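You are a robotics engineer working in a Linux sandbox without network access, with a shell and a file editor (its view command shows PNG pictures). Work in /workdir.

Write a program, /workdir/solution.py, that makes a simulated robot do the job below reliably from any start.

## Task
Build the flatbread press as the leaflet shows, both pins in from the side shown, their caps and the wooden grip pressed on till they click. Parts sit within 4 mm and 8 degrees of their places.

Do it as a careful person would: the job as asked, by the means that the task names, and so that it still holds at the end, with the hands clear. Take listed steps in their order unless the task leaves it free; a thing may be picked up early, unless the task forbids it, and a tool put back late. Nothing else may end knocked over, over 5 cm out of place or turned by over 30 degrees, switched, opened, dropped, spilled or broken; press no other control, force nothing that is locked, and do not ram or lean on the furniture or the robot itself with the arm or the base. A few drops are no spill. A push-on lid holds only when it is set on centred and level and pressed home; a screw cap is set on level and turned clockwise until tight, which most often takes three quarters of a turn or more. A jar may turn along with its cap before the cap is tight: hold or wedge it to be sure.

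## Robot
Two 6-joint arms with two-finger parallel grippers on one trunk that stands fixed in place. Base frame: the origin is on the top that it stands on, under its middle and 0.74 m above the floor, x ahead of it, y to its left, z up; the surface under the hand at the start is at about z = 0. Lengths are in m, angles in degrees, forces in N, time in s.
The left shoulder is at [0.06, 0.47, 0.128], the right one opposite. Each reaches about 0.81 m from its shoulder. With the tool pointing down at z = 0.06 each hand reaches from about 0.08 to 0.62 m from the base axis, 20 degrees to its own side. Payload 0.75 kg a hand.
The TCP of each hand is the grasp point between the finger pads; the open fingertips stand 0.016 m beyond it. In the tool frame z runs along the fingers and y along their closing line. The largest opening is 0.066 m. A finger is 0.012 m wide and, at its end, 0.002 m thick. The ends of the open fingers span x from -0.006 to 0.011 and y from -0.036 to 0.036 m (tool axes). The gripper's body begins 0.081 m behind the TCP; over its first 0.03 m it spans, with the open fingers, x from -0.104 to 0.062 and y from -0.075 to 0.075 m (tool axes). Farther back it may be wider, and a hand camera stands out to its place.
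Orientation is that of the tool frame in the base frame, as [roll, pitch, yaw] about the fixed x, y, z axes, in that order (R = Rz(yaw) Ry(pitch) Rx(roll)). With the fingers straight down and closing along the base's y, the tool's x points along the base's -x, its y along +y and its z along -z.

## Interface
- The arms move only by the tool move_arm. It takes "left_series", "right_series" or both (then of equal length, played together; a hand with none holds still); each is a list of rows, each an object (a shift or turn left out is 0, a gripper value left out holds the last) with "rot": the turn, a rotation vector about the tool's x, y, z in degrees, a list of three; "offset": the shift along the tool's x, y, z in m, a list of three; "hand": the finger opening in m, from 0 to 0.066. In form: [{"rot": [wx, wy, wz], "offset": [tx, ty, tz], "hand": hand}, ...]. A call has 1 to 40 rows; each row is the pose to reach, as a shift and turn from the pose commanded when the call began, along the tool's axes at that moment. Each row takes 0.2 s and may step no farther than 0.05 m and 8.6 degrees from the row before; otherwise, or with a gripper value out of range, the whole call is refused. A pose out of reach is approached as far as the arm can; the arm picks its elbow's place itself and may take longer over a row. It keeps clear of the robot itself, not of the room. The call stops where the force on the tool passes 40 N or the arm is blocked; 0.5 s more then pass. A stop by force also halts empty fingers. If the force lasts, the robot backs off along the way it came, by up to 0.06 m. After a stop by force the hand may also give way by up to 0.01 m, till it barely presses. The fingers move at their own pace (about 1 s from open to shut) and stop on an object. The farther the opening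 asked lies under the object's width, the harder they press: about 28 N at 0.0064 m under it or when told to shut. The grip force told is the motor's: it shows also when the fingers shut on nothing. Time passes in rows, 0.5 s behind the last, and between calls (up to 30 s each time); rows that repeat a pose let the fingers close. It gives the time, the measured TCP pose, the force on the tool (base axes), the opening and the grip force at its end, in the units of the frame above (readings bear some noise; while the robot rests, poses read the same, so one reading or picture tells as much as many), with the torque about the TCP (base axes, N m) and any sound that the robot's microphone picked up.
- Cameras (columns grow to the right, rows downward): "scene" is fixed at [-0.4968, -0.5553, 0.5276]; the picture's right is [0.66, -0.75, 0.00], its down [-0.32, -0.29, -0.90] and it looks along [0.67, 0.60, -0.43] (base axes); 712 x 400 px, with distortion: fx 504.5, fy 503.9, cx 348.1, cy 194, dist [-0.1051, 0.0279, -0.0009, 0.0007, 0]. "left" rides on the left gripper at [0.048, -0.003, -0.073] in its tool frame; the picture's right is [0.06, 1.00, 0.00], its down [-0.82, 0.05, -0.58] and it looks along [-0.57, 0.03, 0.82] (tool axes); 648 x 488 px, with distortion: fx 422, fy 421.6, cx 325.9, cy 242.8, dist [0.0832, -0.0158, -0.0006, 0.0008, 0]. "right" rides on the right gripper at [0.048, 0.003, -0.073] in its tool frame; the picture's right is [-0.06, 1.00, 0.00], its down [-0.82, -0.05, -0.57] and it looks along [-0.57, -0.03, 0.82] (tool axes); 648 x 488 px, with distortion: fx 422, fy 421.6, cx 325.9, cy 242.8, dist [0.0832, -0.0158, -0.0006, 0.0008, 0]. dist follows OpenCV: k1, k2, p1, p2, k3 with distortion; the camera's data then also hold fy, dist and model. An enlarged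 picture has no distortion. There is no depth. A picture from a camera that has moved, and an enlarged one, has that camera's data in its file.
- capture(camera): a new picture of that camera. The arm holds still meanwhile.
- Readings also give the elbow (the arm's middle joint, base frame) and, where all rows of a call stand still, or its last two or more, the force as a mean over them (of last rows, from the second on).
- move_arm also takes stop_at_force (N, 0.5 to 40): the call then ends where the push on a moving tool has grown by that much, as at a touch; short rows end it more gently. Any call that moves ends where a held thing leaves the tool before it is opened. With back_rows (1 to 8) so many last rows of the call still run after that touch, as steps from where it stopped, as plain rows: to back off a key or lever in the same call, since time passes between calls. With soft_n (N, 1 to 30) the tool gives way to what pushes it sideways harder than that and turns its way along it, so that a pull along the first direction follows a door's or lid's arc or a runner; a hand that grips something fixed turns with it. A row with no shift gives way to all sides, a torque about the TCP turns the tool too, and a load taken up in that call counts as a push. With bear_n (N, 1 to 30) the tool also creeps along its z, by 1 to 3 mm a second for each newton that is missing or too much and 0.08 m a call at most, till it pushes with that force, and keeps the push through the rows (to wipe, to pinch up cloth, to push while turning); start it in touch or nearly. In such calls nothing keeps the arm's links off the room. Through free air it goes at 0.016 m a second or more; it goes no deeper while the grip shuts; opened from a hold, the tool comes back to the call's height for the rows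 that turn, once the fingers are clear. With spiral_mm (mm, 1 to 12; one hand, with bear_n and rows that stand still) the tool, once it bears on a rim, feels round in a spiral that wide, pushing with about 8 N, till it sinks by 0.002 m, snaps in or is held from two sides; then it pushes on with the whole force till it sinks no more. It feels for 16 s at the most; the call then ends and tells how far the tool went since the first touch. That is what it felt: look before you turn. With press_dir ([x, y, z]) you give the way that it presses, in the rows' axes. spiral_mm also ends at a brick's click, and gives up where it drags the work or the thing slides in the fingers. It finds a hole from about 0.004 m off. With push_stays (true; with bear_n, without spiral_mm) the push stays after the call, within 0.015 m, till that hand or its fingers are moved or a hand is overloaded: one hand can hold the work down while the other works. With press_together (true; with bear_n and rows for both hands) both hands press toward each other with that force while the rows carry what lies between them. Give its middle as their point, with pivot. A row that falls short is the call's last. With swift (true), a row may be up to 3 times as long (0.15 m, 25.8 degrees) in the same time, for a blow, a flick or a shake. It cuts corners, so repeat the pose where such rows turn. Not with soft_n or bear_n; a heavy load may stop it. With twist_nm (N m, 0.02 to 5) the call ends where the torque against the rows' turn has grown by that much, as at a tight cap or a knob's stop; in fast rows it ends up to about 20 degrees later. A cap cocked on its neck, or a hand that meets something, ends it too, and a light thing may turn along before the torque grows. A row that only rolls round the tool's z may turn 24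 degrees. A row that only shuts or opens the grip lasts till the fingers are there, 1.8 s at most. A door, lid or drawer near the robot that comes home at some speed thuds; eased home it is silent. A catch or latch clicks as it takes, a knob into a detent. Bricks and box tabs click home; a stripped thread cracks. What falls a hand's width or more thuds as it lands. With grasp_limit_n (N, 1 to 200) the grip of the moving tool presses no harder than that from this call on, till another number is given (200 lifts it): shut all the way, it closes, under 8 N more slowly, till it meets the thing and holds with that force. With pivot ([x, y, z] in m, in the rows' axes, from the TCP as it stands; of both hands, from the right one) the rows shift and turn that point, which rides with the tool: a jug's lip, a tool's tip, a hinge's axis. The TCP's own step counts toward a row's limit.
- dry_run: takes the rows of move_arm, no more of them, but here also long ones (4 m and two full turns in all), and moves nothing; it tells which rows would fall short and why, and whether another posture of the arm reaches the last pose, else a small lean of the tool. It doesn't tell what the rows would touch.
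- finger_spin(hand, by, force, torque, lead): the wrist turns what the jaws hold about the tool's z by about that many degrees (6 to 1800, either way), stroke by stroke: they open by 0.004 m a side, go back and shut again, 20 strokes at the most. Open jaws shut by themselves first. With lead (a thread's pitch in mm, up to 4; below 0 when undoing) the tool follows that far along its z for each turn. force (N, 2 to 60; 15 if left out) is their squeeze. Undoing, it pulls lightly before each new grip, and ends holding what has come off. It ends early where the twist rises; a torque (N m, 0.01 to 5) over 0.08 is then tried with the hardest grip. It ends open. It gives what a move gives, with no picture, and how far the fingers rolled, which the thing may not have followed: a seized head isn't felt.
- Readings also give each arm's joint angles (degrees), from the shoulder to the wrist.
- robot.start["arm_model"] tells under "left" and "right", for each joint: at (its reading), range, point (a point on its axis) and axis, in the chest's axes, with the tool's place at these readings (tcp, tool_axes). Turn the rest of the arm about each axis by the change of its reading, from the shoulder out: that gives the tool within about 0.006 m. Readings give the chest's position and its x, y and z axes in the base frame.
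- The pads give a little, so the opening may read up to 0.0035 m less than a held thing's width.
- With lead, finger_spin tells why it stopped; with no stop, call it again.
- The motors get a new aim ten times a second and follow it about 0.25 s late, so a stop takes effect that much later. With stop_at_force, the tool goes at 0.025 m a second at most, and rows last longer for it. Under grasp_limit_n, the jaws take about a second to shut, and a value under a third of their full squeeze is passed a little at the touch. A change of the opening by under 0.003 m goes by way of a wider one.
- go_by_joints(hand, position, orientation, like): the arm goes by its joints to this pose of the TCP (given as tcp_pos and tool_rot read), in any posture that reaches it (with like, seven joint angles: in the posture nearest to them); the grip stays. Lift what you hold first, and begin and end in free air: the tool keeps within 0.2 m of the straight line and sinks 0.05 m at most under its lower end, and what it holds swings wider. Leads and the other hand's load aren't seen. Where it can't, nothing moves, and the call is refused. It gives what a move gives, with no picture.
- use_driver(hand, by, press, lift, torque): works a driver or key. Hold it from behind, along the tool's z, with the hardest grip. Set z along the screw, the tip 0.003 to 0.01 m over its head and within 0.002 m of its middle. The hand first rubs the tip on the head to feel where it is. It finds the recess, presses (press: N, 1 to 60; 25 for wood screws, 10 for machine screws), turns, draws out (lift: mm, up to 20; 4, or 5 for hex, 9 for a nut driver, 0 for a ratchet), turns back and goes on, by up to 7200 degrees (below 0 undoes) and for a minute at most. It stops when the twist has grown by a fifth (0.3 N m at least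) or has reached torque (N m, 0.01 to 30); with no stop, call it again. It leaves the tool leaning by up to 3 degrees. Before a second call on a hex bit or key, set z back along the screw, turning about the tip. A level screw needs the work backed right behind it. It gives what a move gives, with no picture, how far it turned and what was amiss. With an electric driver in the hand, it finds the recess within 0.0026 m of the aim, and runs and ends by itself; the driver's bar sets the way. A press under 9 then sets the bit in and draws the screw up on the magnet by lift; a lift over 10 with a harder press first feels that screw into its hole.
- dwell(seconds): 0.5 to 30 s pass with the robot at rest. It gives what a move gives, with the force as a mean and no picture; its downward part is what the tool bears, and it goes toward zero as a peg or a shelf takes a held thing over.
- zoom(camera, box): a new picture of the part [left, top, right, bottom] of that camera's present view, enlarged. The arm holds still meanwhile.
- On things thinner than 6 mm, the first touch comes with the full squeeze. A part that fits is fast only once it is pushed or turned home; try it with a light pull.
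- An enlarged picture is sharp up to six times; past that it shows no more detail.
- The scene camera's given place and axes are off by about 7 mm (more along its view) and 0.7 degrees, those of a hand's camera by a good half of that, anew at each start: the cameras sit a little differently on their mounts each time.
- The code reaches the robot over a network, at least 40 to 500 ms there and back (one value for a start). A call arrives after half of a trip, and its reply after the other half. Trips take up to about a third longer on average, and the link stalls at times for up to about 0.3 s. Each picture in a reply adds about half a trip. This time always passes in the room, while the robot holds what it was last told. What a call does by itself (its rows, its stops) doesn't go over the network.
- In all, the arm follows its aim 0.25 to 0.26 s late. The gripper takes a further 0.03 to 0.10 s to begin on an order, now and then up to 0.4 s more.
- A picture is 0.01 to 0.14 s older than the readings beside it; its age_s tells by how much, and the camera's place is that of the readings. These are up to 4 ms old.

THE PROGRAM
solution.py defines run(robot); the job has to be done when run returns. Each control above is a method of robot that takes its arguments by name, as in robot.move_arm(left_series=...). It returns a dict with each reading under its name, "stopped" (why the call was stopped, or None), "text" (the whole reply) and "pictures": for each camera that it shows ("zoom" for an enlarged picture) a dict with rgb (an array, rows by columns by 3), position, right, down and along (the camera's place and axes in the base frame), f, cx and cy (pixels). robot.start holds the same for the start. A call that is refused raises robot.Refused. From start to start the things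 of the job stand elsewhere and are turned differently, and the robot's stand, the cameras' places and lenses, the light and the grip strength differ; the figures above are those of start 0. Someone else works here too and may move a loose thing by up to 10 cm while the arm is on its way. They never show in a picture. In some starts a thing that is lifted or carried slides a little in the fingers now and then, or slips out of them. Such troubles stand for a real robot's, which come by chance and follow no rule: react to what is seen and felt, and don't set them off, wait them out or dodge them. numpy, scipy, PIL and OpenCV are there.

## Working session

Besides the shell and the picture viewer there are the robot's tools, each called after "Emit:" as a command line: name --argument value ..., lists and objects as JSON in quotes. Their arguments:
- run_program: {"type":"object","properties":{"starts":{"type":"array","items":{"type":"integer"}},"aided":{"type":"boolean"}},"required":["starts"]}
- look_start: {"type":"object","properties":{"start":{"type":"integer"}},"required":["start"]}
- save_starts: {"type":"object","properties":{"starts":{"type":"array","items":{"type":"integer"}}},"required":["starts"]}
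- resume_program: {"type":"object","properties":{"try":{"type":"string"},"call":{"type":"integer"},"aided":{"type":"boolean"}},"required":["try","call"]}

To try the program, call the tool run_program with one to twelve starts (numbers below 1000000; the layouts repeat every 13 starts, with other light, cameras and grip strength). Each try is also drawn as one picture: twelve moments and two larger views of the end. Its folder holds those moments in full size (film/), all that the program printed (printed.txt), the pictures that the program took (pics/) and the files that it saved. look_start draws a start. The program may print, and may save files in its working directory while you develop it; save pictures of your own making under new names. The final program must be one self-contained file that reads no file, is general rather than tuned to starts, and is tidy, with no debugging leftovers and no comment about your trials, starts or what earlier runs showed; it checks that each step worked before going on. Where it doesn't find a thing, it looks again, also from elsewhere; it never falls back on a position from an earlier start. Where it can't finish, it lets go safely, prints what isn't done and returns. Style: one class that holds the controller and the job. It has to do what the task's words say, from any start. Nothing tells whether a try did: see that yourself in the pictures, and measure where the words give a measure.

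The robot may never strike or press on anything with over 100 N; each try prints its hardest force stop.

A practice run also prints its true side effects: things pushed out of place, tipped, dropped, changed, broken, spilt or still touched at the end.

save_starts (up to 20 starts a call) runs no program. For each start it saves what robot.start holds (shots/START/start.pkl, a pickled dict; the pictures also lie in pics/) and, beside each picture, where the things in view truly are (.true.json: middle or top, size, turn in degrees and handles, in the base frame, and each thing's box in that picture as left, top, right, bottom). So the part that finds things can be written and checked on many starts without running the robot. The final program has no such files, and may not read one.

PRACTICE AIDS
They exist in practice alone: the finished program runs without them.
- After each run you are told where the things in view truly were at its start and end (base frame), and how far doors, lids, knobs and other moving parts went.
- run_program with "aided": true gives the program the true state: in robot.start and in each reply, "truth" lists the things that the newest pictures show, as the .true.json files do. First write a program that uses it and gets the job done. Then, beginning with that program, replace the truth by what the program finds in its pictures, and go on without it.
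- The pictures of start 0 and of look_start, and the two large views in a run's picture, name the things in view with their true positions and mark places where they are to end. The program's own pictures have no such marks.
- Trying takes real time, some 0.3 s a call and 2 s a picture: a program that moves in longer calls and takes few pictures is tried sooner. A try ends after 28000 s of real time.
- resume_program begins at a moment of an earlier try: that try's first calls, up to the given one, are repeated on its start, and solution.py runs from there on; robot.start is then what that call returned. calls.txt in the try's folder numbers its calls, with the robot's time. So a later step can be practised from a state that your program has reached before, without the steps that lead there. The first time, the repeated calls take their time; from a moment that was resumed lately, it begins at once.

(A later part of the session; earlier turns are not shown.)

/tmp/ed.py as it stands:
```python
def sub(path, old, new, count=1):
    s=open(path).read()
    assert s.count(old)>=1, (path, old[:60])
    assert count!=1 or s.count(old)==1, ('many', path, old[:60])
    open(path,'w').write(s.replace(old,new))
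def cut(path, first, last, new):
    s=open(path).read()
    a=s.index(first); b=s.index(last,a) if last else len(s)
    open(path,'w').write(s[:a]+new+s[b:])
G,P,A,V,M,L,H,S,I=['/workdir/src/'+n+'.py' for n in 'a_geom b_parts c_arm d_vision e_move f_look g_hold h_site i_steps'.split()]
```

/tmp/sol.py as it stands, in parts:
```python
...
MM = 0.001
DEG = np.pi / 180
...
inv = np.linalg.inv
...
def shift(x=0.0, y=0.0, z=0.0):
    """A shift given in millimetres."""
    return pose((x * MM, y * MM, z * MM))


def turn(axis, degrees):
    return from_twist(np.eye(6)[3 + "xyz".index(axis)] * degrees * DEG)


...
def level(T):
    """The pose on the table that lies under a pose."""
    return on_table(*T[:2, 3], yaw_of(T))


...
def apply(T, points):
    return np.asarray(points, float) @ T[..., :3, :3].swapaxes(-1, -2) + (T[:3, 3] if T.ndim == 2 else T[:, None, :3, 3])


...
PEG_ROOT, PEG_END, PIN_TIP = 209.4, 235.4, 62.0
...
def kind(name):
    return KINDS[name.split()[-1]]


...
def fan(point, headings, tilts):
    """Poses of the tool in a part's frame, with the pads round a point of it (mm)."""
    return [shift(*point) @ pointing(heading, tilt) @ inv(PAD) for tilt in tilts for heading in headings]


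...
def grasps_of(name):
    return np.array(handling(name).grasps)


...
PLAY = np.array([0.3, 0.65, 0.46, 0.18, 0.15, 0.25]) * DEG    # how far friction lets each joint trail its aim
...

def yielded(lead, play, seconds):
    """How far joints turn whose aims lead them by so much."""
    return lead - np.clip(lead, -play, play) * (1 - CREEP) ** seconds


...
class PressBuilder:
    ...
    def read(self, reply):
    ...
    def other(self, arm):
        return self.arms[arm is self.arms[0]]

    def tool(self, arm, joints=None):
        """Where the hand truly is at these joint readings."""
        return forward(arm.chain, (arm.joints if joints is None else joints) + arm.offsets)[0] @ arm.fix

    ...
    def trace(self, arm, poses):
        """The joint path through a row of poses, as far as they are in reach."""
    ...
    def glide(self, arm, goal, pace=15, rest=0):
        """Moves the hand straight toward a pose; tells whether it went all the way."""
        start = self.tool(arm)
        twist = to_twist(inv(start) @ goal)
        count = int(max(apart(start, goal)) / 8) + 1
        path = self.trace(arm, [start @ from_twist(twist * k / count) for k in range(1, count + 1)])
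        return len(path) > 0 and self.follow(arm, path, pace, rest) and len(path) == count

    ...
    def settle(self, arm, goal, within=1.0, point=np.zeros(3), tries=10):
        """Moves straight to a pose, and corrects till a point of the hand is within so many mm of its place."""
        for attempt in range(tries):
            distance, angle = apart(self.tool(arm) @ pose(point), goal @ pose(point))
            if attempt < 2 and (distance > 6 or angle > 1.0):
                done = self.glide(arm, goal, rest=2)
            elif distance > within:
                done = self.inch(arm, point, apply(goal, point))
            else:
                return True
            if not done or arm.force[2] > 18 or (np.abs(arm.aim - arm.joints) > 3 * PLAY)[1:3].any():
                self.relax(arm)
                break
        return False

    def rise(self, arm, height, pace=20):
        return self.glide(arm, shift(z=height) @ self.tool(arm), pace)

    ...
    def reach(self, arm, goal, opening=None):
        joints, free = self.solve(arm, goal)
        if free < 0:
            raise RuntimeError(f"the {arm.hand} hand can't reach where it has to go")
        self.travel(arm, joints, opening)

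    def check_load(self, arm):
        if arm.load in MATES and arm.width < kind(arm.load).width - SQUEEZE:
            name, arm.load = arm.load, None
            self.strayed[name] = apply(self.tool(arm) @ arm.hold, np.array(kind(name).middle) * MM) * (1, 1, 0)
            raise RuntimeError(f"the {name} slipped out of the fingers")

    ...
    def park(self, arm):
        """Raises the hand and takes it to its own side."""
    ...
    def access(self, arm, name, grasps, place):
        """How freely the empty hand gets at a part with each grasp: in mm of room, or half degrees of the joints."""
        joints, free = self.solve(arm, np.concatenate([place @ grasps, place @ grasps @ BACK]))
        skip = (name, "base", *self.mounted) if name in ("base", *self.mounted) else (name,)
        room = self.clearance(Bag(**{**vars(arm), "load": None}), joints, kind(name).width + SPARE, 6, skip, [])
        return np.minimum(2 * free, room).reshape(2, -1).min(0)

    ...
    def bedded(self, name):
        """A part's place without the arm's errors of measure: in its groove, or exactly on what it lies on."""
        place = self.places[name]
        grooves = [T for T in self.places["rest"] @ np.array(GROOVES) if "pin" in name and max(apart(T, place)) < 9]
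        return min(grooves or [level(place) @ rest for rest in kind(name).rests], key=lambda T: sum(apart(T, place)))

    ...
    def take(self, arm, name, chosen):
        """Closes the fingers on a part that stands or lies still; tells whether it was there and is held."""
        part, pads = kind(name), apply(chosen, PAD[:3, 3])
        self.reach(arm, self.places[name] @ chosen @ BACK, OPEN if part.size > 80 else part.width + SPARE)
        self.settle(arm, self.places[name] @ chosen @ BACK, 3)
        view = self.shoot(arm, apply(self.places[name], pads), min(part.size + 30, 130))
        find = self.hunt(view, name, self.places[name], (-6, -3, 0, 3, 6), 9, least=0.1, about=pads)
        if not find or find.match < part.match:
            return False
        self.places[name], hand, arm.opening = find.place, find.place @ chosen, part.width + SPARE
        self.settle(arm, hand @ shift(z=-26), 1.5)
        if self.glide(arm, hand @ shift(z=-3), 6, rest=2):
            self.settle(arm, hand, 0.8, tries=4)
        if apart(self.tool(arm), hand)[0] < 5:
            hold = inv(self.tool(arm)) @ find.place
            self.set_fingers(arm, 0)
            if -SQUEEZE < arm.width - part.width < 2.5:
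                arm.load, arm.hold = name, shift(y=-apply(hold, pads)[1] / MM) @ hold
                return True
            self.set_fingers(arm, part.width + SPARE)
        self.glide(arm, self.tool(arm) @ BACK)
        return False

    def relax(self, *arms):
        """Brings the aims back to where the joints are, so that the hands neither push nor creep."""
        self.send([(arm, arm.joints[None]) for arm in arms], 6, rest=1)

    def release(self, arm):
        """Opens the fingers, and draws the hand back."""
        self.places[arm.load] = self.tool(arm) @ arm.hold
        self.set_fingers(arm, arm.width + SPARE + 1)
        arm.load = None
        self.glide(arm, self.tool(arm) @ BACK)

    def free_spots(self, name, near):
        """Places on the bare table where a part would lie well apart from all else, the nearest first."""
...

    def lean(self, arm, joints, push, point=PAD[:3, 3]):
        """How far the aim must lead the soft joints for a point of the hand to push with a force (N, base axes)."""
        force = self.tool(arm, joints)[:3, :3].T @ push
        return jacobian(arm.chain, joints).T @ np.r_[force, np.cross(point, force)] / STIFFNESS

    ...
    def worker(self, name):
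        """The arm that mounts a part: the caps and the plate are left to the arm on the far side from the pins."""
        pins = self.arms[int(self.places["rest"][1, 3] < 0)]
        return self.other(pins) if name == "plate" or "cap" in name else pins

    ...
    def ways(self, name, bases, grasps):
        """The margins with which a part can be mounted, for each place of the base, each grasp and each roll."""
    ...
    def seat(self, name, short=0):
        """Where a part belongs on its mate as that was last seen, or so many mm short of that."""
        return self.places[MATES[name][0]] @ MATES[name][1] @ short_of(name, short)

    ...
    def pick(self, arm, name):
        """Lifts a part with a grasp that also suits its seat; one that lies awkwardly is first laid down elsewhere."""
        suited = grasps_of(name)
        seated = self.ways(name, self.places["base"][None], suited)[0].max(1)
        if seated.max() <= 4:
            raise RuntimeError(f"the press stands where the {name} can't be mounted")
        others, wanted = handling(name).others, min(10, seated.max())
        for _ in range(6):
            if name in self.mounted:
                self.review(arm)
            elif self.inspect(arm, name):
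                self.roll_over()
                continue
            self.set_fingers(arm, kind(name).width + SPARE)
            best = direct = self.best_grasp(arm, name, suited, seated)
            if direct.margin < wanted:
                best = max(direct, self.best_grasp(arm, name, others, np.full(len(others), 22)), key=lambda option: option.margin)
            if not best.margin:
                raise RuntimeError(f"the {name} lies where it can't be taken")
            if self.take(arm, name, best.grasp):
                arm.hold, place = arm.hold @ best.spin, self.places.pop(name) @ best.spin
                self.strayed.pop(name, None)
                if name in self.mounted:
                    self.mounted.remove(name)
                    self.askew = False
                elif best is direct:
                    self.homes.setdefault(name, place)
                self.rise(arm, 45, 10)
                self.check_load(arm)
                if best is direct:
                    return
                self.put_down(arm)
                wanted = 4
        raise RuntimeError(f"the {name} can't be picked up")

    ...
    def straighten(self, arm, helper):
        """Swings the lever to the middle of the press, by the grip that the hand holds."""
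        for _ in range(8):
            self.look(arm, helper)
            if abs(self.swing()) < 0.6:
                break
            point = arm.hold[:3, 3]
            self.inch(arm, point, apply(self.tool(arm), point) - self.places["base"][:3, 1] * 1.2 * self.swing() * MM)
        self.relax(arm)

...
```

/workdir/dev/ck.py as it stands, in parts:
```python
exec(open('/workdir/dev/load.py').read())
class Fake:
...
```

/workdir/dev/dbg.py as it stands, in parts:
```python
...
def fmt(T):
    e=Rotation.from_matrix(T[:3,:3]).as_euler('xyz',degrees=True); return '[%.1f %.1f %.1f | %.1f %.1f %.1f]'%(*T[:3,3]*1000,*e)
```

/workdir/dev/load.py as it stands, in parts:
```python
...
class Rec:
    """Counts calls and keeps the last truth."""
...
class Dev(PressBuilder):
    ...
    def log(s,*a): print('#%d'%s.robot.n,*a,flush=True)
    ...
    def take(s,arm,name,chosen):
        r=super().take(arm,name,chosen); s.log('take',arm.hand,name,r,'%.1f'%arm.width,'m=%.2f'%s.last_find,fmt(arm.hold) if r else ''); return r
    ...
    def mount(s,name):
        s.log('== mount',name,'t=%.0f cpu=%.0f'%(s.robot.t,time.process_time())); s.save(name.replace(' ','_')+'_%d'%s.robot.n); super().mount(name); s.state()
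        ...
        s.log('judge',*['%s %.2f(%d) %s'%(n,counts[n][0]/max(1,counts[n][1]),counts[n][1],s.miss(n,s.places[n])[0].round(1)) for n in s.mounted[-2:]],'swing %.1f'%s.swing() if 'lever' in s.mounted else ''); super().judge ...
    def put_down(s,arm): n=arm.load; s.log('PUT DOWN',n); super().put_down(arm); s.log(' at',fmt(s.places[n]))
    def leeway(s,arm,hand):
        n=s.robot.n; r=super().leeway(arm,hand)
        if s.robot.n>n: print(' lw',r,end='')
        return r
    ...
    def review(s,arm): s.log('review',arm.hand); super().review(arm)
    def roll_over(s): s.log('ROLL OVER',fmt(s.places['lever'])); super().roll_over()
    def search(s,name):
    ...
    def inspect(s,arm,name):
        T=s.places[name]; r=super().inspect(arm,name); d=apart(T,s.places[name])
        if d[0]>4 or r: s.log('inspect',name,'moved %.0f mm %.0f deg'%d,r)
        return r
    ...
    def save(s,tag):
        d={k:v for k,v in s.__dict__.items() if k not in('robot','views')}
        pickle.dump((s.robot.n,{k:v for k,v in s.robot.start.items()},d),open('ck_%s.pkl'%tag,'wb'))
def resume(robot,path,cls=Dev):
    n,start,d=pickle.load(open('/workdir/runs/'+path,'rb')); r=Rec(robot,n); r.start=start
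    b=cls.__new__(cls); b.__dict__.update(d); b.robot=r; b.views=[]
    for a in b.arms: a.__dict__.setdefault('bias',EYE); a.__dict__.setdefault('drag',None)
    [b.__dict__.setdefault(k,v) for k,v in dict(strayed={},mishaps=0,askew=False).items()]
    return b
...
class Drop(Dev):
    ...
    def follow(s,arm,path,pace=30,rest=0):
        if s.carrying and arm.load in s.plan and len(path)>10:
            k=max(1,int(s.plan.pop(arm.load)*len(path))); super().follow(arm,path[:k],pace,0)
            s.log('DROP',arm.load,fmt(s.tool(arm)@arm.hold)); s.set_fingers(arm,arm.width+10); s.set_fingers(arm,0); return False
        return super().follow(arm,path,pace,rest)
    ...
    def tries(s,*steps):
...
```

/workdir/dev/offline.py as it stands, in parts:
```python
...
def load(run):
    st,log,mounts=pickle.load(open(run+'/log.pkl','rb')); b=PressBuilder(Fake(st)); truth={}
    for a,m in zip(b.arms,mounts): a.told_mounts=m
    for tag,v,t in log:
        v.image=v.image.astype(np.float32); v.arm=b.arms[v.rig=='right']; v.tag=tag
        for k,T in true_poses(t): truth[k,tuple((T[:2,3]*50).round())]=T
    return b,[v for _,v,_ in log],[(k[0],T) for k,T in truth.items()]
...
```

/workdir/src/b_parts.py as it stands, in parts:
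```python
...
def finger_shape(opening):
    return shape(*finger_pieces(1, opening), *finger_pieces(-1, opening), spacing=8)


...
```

```bash
cd /workdir && cat > /tmp/e2.py <<'E'
exec(open('/tmp/ed.py').read())
cut(H,'    def put_down','    def lean(self','''    def put_down(self, arm, serves=None):
        """Lays the load on the first spot that serves; by default where it was picked up, or where it is easily taken to its seat."""
        name, home = arm.load, [self.homes[arm.load]] if arm.load in self.homes else []
        seated = self.ways(name, self.places["base"][None], grasps_of(name))[0].max(1)
        suited = grasps_of(name)[seated >= min(18, seated.max() - 3)]
        self.rise(arm, 25, 10)
        for spot in home + self.free_spots(name, self.tool(arm) @ arm.hold):
            goal, easy = spot @ inv(arm.hold), home and spot is home[0]
            if (self.access(arm, name, inv(arm.hold)[None], spot)[0] > (2 if easy else 10)
                    and (serves(spot) if serves else easy or self.access(arm, name, suited, spot).max() > 18)
                    and self.leeway(arm, goal) > 3):
                self.reach(arm, shift(z=45) @ goal)
                for height in (12, 4, 1):
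                    self.settle(arm, shift(z=height) @ goal, 1.2, arm.hold[:3, 3], 5)
                self.check_load(arm)
                self.release(arm)
                self.strayed[name] = apply(spot, np.array(kind(name).middle) * MM) * (1, 1, 0)
                return
        raise RuntimeError(f"there is no room to lay the {name} down")

    def rolling(self, place, need=11):
        """A way (arm, grasp, course) to roll the lever at a place past its edge, by its round peg; or None."""
        options = []
        for arm, sense, grasp in product(self.arms, (1, -1), fan((0, 0, 3), (0, 180), [0])):
            chosen = shift((PEG_ROOT + PEG_END) / 2) @ turn("x", -20 * sense) @ grasp
            course = np.array([turn("y", -2 * s) @ turn("x", 62 * sense * s) for s in np.linspace(0, 1, 7)])
            options.append((self.access(arm, "lever", course @ chosen, place).min(), arm, chosen, course))
        for margin, arm, chosen, course in sorted(options, key=lambda option: -option[0]):
            if margin > need and all(self.leeway(arm, place @ step @ chosen) > 3 for step in course[[0, -1]]):
                return arm, chosen, course
        return None

    def roll_over(self, arm, chosen, course):
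        """Turns a lever that lies on its side back, while its other end stays on the table."""
        self.park(self.other(arm))
        if self.take(arm, "lever", chosen):
            self.follow(arm, self.trace(arm, self.places["lever"] @ course[1:] @ inv(arm.hold)), 5, rest=2)
            self.release(arm)
            self.places["lever"] = level(self.places["lever"]) @ kind("lever").rests[0]
        self.park(arm)

''')
sub(I,'''        for _ in range(6):
            if name in self.mounted:
                self.review(arm)
            elif self.inspect(arm, name):
                self.roll_over()
                continue
''','''        for _ in range(8):
            tipped = self.review(arm) if name in self.mounted else self.inspect(arm, name)
            way = tipped and self.rolling(self.bedded(name), 4)
            if way:
                self.roll_over(*way)
                continue
''')
sub(I,'''                if best is direct:
                    return
                self.put_down(arm)
''','''                if best is direct and not tipped:
                    return
                self.put_down(arm, self.rolling if tipped else None)
''')
D='/workdir/dev/load.py'
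sub(D,'''def roll_over(s): s.log('ROLL OVER',fmt(s.places['lever'])); super().roll_over()''','''def roll_over(s,arm,*a): s.log('ROLL OVER',arm.hand,fmt(s.places['lever']),fmt(a[0])); s.save('roll_%d'%s.robot.n); super().roll_over(arm,*a)''')
sub(D,'''def put_down(s,arm): n=arm.load; s.log('PUT DOWN',n); super().put_down(arm);''','''def put_down(s,arm,*a): n=arm.load; s.log('PUT DOWN',n); super().put_down(arm,*a);''')
E
python3 /tmp/e2.py && python3 dev/make.py /tmp/sol.py && cat > solution.py <<'E'
exec(open('/workdir/dev/load.py').read())
def run(robot):
    b=resume(robot,'045_start67/ck_lever_392.pkl')
    b.tries(lambda: b.mount('lever'))
E
sed -n 385,396p runs/045_start67/calls.txt | cut -c1-120
```

```text
unused: ['_', '__init__', 'run']
undefined: ['trouble']
1957 lines; longest 143
385 726.6 s capture
386 732.1 s move_arm
387 732.4 s capture
388 737.5 s move_arm
389 737.8 s zoom
390 745.1 s move_arm
391 745.5 s zoom
392 751.7 s move_arm
393 754.2 s move_arm
394 754.7 s capture
395 757.8 s move_arm
396 760.8 s move_arm
```

Emit:
resume_program --try "045_start67" --call 392 --aided true

```text
start 67: the program ran to its end; ended at 957 s after 124 calls; force stops 1, the hardest at 53 N; side effects: none; picture: runs/046_start67/film.png
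truly, at the start (base frame, m): press base middle [0.194, -0.005, 0.033], turned 87.0 degrees; press plate middle [0.123, -0.289, 0.013], turned -104.0 degrees; press lever middle [0.127, 0.145, 0.008], turned 97.0 degrees; hinge pin middle [0.242, 0.326, 0.016], turned 180.0 degrees; hinge pin middle [0.178, 0.326, 0.016], turned 180.0 degrees; wooden grip middle [-0.041, 0.261, 0.012], turned 124.0 degrees; pin cap middle [0.262, -0.176, 0.01], turned -166.0 degrees; pin cap middle [0.324, -0.174, 0.01], turned -159.0 degrees
truly, at the end (base frame, m): press base middle [0.25, -0.008, 0.033], turned 21.0 degrees; press plate middle [0.245, 0.007, 0.033], turned 22.0 degrees; press lever middle [0.246, 0.007, 0.054], turned 21.0 degrees; hinge pin middle [0.217, 0.082, 0.033], turned 111.0 degrees; hinge pin middle [0.178, 0.326, 0.016], turned 180.0 degrees; wooden grip middle [-0.041, 0.261, 0.012], turned 124.0 degrees; pin cap middle [0.262, -0.176, 0.01], turned -166.0 degrees; pin cap middle [0.186, 0.071, 0.033], turned 111.0 degrees
#392 == mount lever t=0 cpu=1
#394 inspect lever moved 48 mm 0 deg True
#395 grasp lever [244.3 165.7 9.1 | 0.0 0.1 -173.2] [100.5 0.0 13.5 | 180.0 0.0 -0.0] margin 22
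#408 take left lever True 15.5 m=0.92 [-100.1 0.7 13.4 | -179.1 0.1 -0.4]
#409 PUT DOWN lever
 lw 8 lw 24#420  at [240.2 149.4 9.4 | -0.4 -0.7 150.5]
#423 inspect lever moved 5 mm 1 deg True
 lw 6#424 ROLL OVER left [242.4 153.5 7.5 | -0.1 0.2 151.1] [225.9 -4.4 12.2 | 160.0 0.0 180.0]
   #432 move_arm left hand out of reach, approached as far as the arm can: row 4 (row 4: the arm would meet the robot's body; short by 0.004 m and 0.0 degrees)
#433 take left lever False 29.2 m=0.84 
#439 inspect lever moved 7 mm 0 deg True
 lw 4#440 ROLL OVER left [242.4 153.6 7.6 | -0.1 0.2 151.0] [225.9 -4.4 12.2 | 160.0 0.0 180.0]
   #448 stopped: stopped in row 3 (left hand): the force on the tool passed its limit at 53 N (the readings are from after the stop); the commanded pose is now the measured one
#450 take left lever True 9.2 m=0.84 [226.5 -0.8 15.3 | 159.9 -0.2 179.8]
#457 inspect lever moved 5 mm 1 deg False
 lw 24#459 grasp lever [237.2 144.4 7.5 | -0.0 0.2 149.3] [100.5 0.0 13.5 | 180.0 0.0 -0.0] margin 22
#469 take left lever True 15.4 m=1.00 [-100.1 0.3 13.4 | -179.7 -0.2 -0.2]
#474 TRUTH lever off 12 {'centre': [0.134, 0.204, 0.052], 'size': [0.016, 0.016, 0.246], 'yaw': 59.0, 'tilt': 90, 'foot_top_z': [0.044, 0.061]}
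#481 TRUTH lever off 12 {'centre': [0.243, 0.012, 0.093], 'size': [0.016, 0.016, 0.246], 'yaw': 21.0, 'tilt': 89, 'foot_top_z': [0.084, 0.102]}
#482    look [ 5.1 -0.8 38.3] [ 1.1 -0.8  0.1] 0.98(73) 0.69(64) | 0.82(279) 0.92(107)
#486    look [-0.2  1.1 34.2] [ 0.4 -0.5 -0.4] 0.99(87) 0.99(65) | 0.85(263) 0.94(106)
#492    look [-0.5  0.5 24. ] [ 0.7  0.  -0.1] 0.97(71) 1.00(66) | 0.78(203) 0.93(107)
#495    look [ 0.3 -0.1 18.3] [ 0.7  0.3 -0.1] 0.97(74) 1.00(66) | 0.83(175) 0.90(91)
#499    look [ 0.5 -0.3  8.7] [-0.3  0.9 -0.4] 1.00(80) 0.97(67) | 0.96(146) 0.71(77)
#503    look [ 0.5 -0.5  1.7] [-1.1  0.2 -0.9] 1.00(69) 0.99(65) | 0.94(159) 0.83(67)
#505    look [ 0.3 -0.5  1.7] [-1.7  0.2 -0.9] 1.00(68) 0.99(65) | 0.93(160) 0.85(67)
#508    look [-0.5 -0.2  0.5] [-1.7  0.3 -1.1] 0.98(64) 0.98(63) | 0.93(155) 0.86(61)
#512 judge low cap 0.00(0) [-0.  0.  0.] lever 0.92(162) [-0.4 -0.6 -0.2] swing -1.4
#516 state base [255.1 -12.3 -1.5 | -0.5 0.0 111.4] low cap [0.8 -0.1 -0.8 | -0.0 0.1 -0.1] lever [-0.4 -0.6 -0.2 | 0.0 -0.2 -0.2]
```

```bash
cd /workdir; sed -n '424,458p' runs/046_start67/calls.txt | cut -c1-200; ls runs/046_start67/ov | head -30; ls runs/046_start67/film
```

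```text
424 807.0 s dry_run
425 808.4 s move_arm
426 808.9 s dry_run
427 811.8 s move_arm
428 813.2 s move_arm
429 814.7 s move_arm
430 815.1 s capture
431 817.1 s move_arm
432 818.7 s move_arm
433 820.1 s move_arm
434 820.4 s dry_run
435 820.8 s dry_run
436 826.5 s move_arm
437 831.1 s move_arm
438 832.5 s move_arm
439 832.9 s capture
440 835.4 s dry_run
441 836.9 s move_arm
442 837.3 s dry_run
443 840.2 s move_arm
444 840.5 s capture
445 842.5 s move_arm
446 843.9 s move_arm
447 846.1 s move_arm
448 847.5 s move_arm
449 849.3 s move_arm
450 850.8 s move_arm
451 854.6 s move_arm
452 856.0 s move_arm
453 857.5 s move_arm
454 863.2 s move_arm
455 867.8 s move_arm
456 869.4 s move_arm
457 869.9 s capture
458 873.3 s move_arm
0394_lever.jpg
0400_lever.jpg
0423_lever.jpg
0430_lever.jpg
0439_lever.jpg
0444_lever.jpg
0457_lever.jpg
0464_lever.jpg
0474_watch.jpg
0482_watch.jpg
0486_watch.jpg
0492_watch.jpg
0495_watch.jpg
0499_watch.jpg
0503_watch.jpg
0505_watch.jpg
0508_watch.jpg
0512_watch.jpg
00_0s.png
01_26s.png
02_73s.png
03_96s.png
04_170s.png
05_216s.png
06_323s.png
07_402s.png
08_552s.png
09_684s.png
10_886s.png
11_957s.png
```

View /workdir/runs/046_start67/film.png

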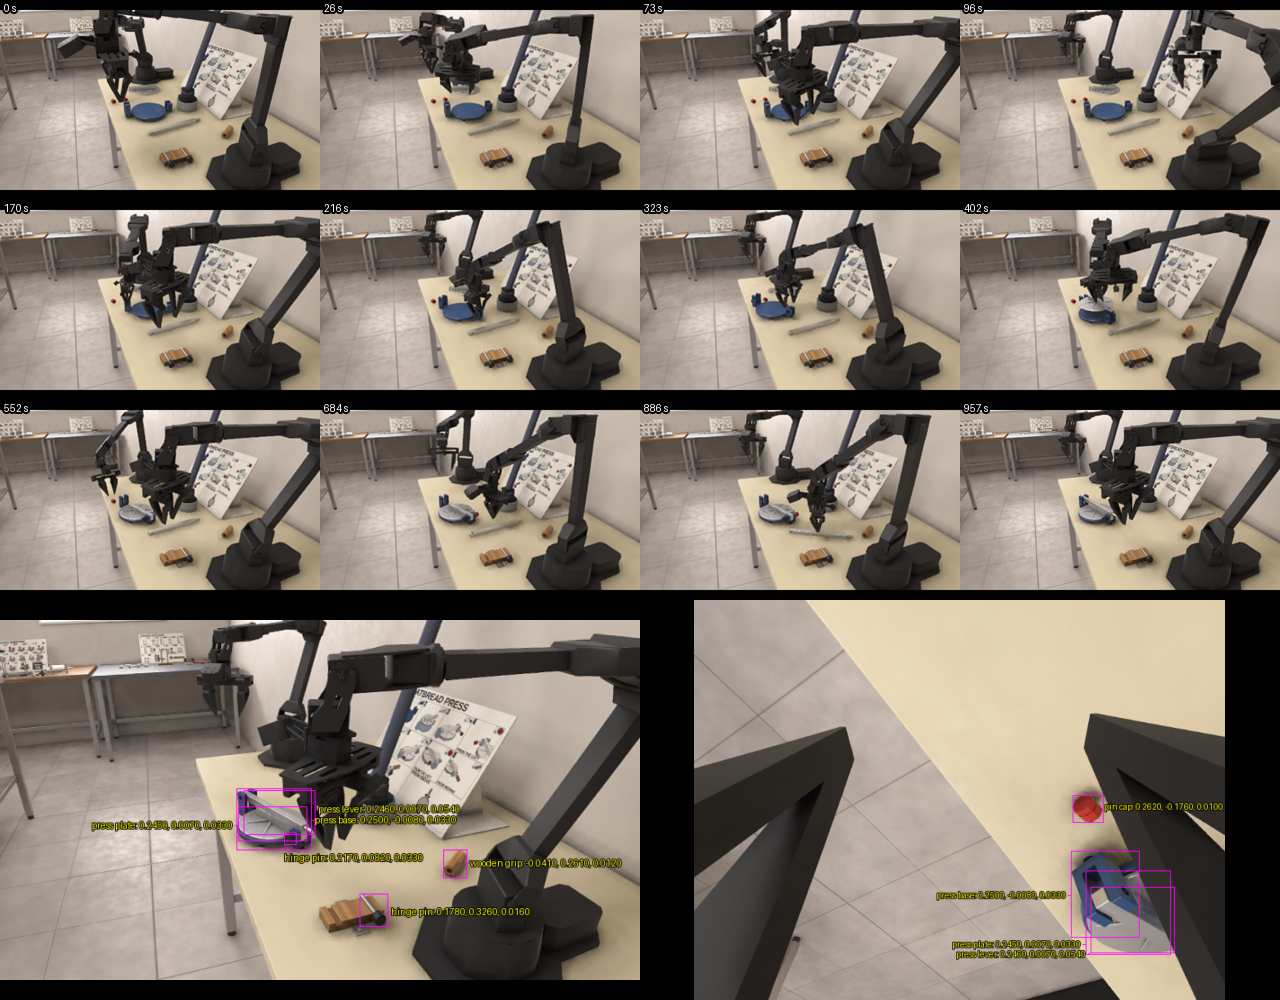

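```bash
cd /workdir && ls runs/046_start67/*.pkl && cat > solution.py <<'E'
exec(open('/workdir/dev/load.py').read())
class L(Dev):
    def send(s,aims,*a,**k):
        r=super().send(aims,*a,**k); arm=aims[0][0]
        tips=apply(s.tool(arm),finger_shape(round(arm.width)).skin)[:,2].min()/MM
        s.log('  ',arm.hand,'F',arm.force.round(0),'j',(arm.joints/DEG).round(0),'lead',((arm.aim-arm.joints)/DEG).round(1),'low tip %.1f w %.1f'%(tips,arm.width),fmt(inv(s.places['lever']@shift(222))@s.tool(arm)) if 'lever' in s.places else '')
        return r
def run(robot):
    b=resume(robot,'046_start67/ck_roll_440.pkl',L)
    b.tries(lambda: b.roll_over(*b.rolling(b.bedded('lever'),4)))
E
```

```text
runs/046_start67/ck_lever_392.pkl
runs/046_start67/ck_roll_424.pkl
runs/046_start67/ck_roll_440.pkl
```

Emit:
resume_program --try "046_start67" --call 440 --aided true

```text
start 67: the program ran to its end; ended at 867 s after 17 calls; force stops 1, the hardest at 51 N; side effects: none; picture: runs/047_start67/film.png
truly, at the start (base frame, m): press base middle [0.194, -0.005, 0.033], turned 87.0 degrees; press plate middle [0.123, -0.289, 0.013], turned -104.0 degrees; press lever middle [0.127, 0.145, 0.008], turned 97.0 degrees; hinge pin middle [0.242, 0.326, 0.016], turned 180.0 degrees; hinge pin middle [0.178, 0.326, 0.016], turned 180.0 degrees; wooden grip middle [-0.041, 0.261, 0.012], turned 124.0 degrees; pin cap middle [0.262, -0.176, 0.01], turned -166.0 degrees; pin cap middle [0.324, -0.174, 0.01], turned -159.0 degrees
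truly, at the end (base frame, m): press base middle [0.25, -0.008, 0.033], turned 21.0 degrees; press plate middle [0.245, 0.007, 0.033], turned 22.0 degrees; press lever middle [0.133, 0.203, 0.008], turned 59.0 degrees; hinge pin middle [0.217, 0.082, 0.033], turned 111.0 degrees; hinge pin middle [0.178, 0.326, 0.016], turned 180.0 degrees; wooden grip middle [-0.041, 0.261, 0.012], turned 124.0 degrees; pin cap middle [0.262, -0.176, 0.01], turned -166.0 degrees
 lw 4#441 ROLL OVER left [242.4 153.6 7.6 | -0.1 0.2 151.0] [225.9 -4.4 12.2 | 160.0 0.0 180.0]
#442    right F [ 1. -1. -5.] j [ 24. -22. 117.   3.  85. -35.] lead [-0.  -0.1 -0.3 -0.  -0.   0.1] low tip 186.9 w 65.8 [-509.0 439.9 194.9 | -180.0 0.4 89.0]
#444    left F [ 2. -5.  1.] j [  79.  -34.  158.   15.   43. -142.] lead [ 0.9 -0.5  0.4  0.3 -0.3  0.4] low tip 30.3 w 65.9 [2.5 -19.6 49.8 | 160.1 -0.2 179.9]
#446    left F [-0. -0.  4.] j [  82.  -28.  158.   17.   38. -142.] lead [ 0.3 -0.   0.5  0.1 -0.3  0.4] low tip 21.8 w 29.0 [5.0 -14.4 34.3 | 160.6 0.5 179.9]
#447    left F [-3.  5. -1.] j [  81.  -28.  157.   17.   39. -143.] lead [-0.2 -0.3 -0.4  0.1  0.3  0.3] low tip 21.7 w 29.0 [3.8 -14.4 34.2 | 161.2 0.9 179.5]
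#448    left F [-0.  1. -6.] j [  81.  -28.  157.   17.   40. -143.] lead [-0.1 -0.6 -0.3 -0.   0.3  0.5] low tip 24.8 w 29.0 [2.9 -12.8 37.3 | 161.2 1.1 179.3]
#449    left F [ 4.  9. 25.] j [  84.  -22.  159.   20.   31. -145.] lead [ 0.1  0.5  0.8  1.1 -0.9 -0.7] low tip 2.4 w 29.7 [4.5 -6.2 15.1 | 160.6 0.2 179.4]
   #450 stopped: stopped in row 3 (left hand): the force on the tool passed its limit at 51 N (the readings are from after the stop); the commanded pose is now the measured one
#450    left F [-2.  2.  4.] j [  84.  -22.  159.   21.   31. -145.] lead [0. 0. 0. 0. 0. 0.] low tip 1.8 w 33.2 [4.6 -5.0 15.6 | 160.3 0.1 179.4]
#451    left F [-2. -1.  0.] j [  84.  -22.  159.   21.   31. -146.] lead [ 0.1 -0.   0.  -0.  -0.1  0.3] low tip 3.1 w 28.7 [4.4 -5.3 15.6 | 160.3 0.1 179.2]
#452    left F [-2. -1.  0.] j [  84.  -22.  159.   21.   31. -146.] lead [ 0.2 -0.1  0.   0.  -0.1  0.4] low tip 6.2 w 9.1 [4.1 -5.6 15.3 | 160.4 0.1 179.2]
#452 take left lever True 9.1 m=0.84 [226.5 -2.8 15.1 | 160.3 -0.3 179.3]
#453    left F [3. 8. 1.] j [ 105.   18.  120.  -13.   85. -101.] lead [ 0.4  0.1 -0.4  0.1  0.2  0.1] low tip 10.1 w 9.2 [2.7 10.0 17.9 | -137.1 2.6 179.6]
#454    left F [3. 6. 2.] j [ 105.   18.  120.  -13.   86. -101.] lead [ 0.3 -0.1 -0.2  0.1 -0.1 -0.1] low tip 5.6 w 23.3 [4.3 -5.5 16.0 | 160.5 0.2 179.4]
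#455    left F [ 2.  4. -3.] j [ 105.   18.  113.  -12.   93. -102.] lead [ 0.5 -0.6 -0.6  0.2  0.2 -0. ] low tip 33.3 w 23.3 [3.3 -18.2 52.0 | 160.8 0.4 179.2]
#457    left F [ 4. -2.  1.] j [ 25. -22. 118.  -3.  86. -35.] lead [-0.5 -0.7  0.2 -0.2 -0.3  0.4] low tip 181.9 w 23.3 [-146.6 -209.9 190.1 | -179.4 -0.2 -30.8]
```

```bash
cd /workdir && cat > /tmp/e3.py <<'E'
exec(open('/tmp/ed.py').read())
sub(M,'''            if not done or arm.force[2] > 18 or (np.abs(arm.aim - arm.joints) > 3 * PLAY)[1:3].any():
''','''            if not done or held_back(arm):
''')
sub(A,'''def yielded(lead''','''def held_back(arm):
    """Whether the hand has come down on something."""
    return arm.force[2] > 18 or (np.abs(arm.aim - arm.joints) > 3 * PLAY)[1:3].any()


def yielded(lead''')
sub(H,'''        if self.glide(arm, hand @ shift(z=-3), 6, rest=2):
            self.settle(arm, hand, 0.8, tries=4)
''','''        if self.glide(arm, hand @ shift(z=-3), 6, rest=2) and not held_back(arm):
            self.settle(arm, hand, 0.8, tries=4)
        else:
            self.relax(arm)
''')
sub(H,'''fan((0, 0, 3), (0, 180), [0])''','''fan((0, 0, 3.5), (0, 180), [0])''')
sub(H,'''turn("x", -20 * sense)''','''turn("x", -17 * sense)''')
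sub(H,'''place @ step @ chosen) > 3 for''','''place @ step @ chosen) > need + 4 for''')
E
python3 /tmp/e3.py && python3 dev/make.py /tmp/sol.py && cat > solution.py <<'E'
exec(open('/workdir/dev/load.py').read())
class Tip(Dev):
    """Takes the lever as tipped once, so that it gets rolled on its side and must be rolled back."""
    lie=True
    def inspect(s,arm,name):
        r=super().inspect(arm,name)
        if name=='lever':
            s.log('hole up',r)
            if r: s.lie=False
            return r or s.lie
        return r
def run(robot):
    b=Tip(Rec(robot))
    if b.tries(b.calibrate,b.survey,b.find_parts,b.set_base):
        arm=b.worker('lever'); b.log('START',fmt(b.places['lever']))
        b.tries(lambda: b.pick(arm,'lever')) or b.tries(b.let_go,lambda: b.pick(arm,'lever'))
        b.log('END',arm.load); b.tries(b.let_go)
E
```

```text
unused: ['_', '__init__', 'run']
undefined: ['trouble']
1964 lines; longest 143
```

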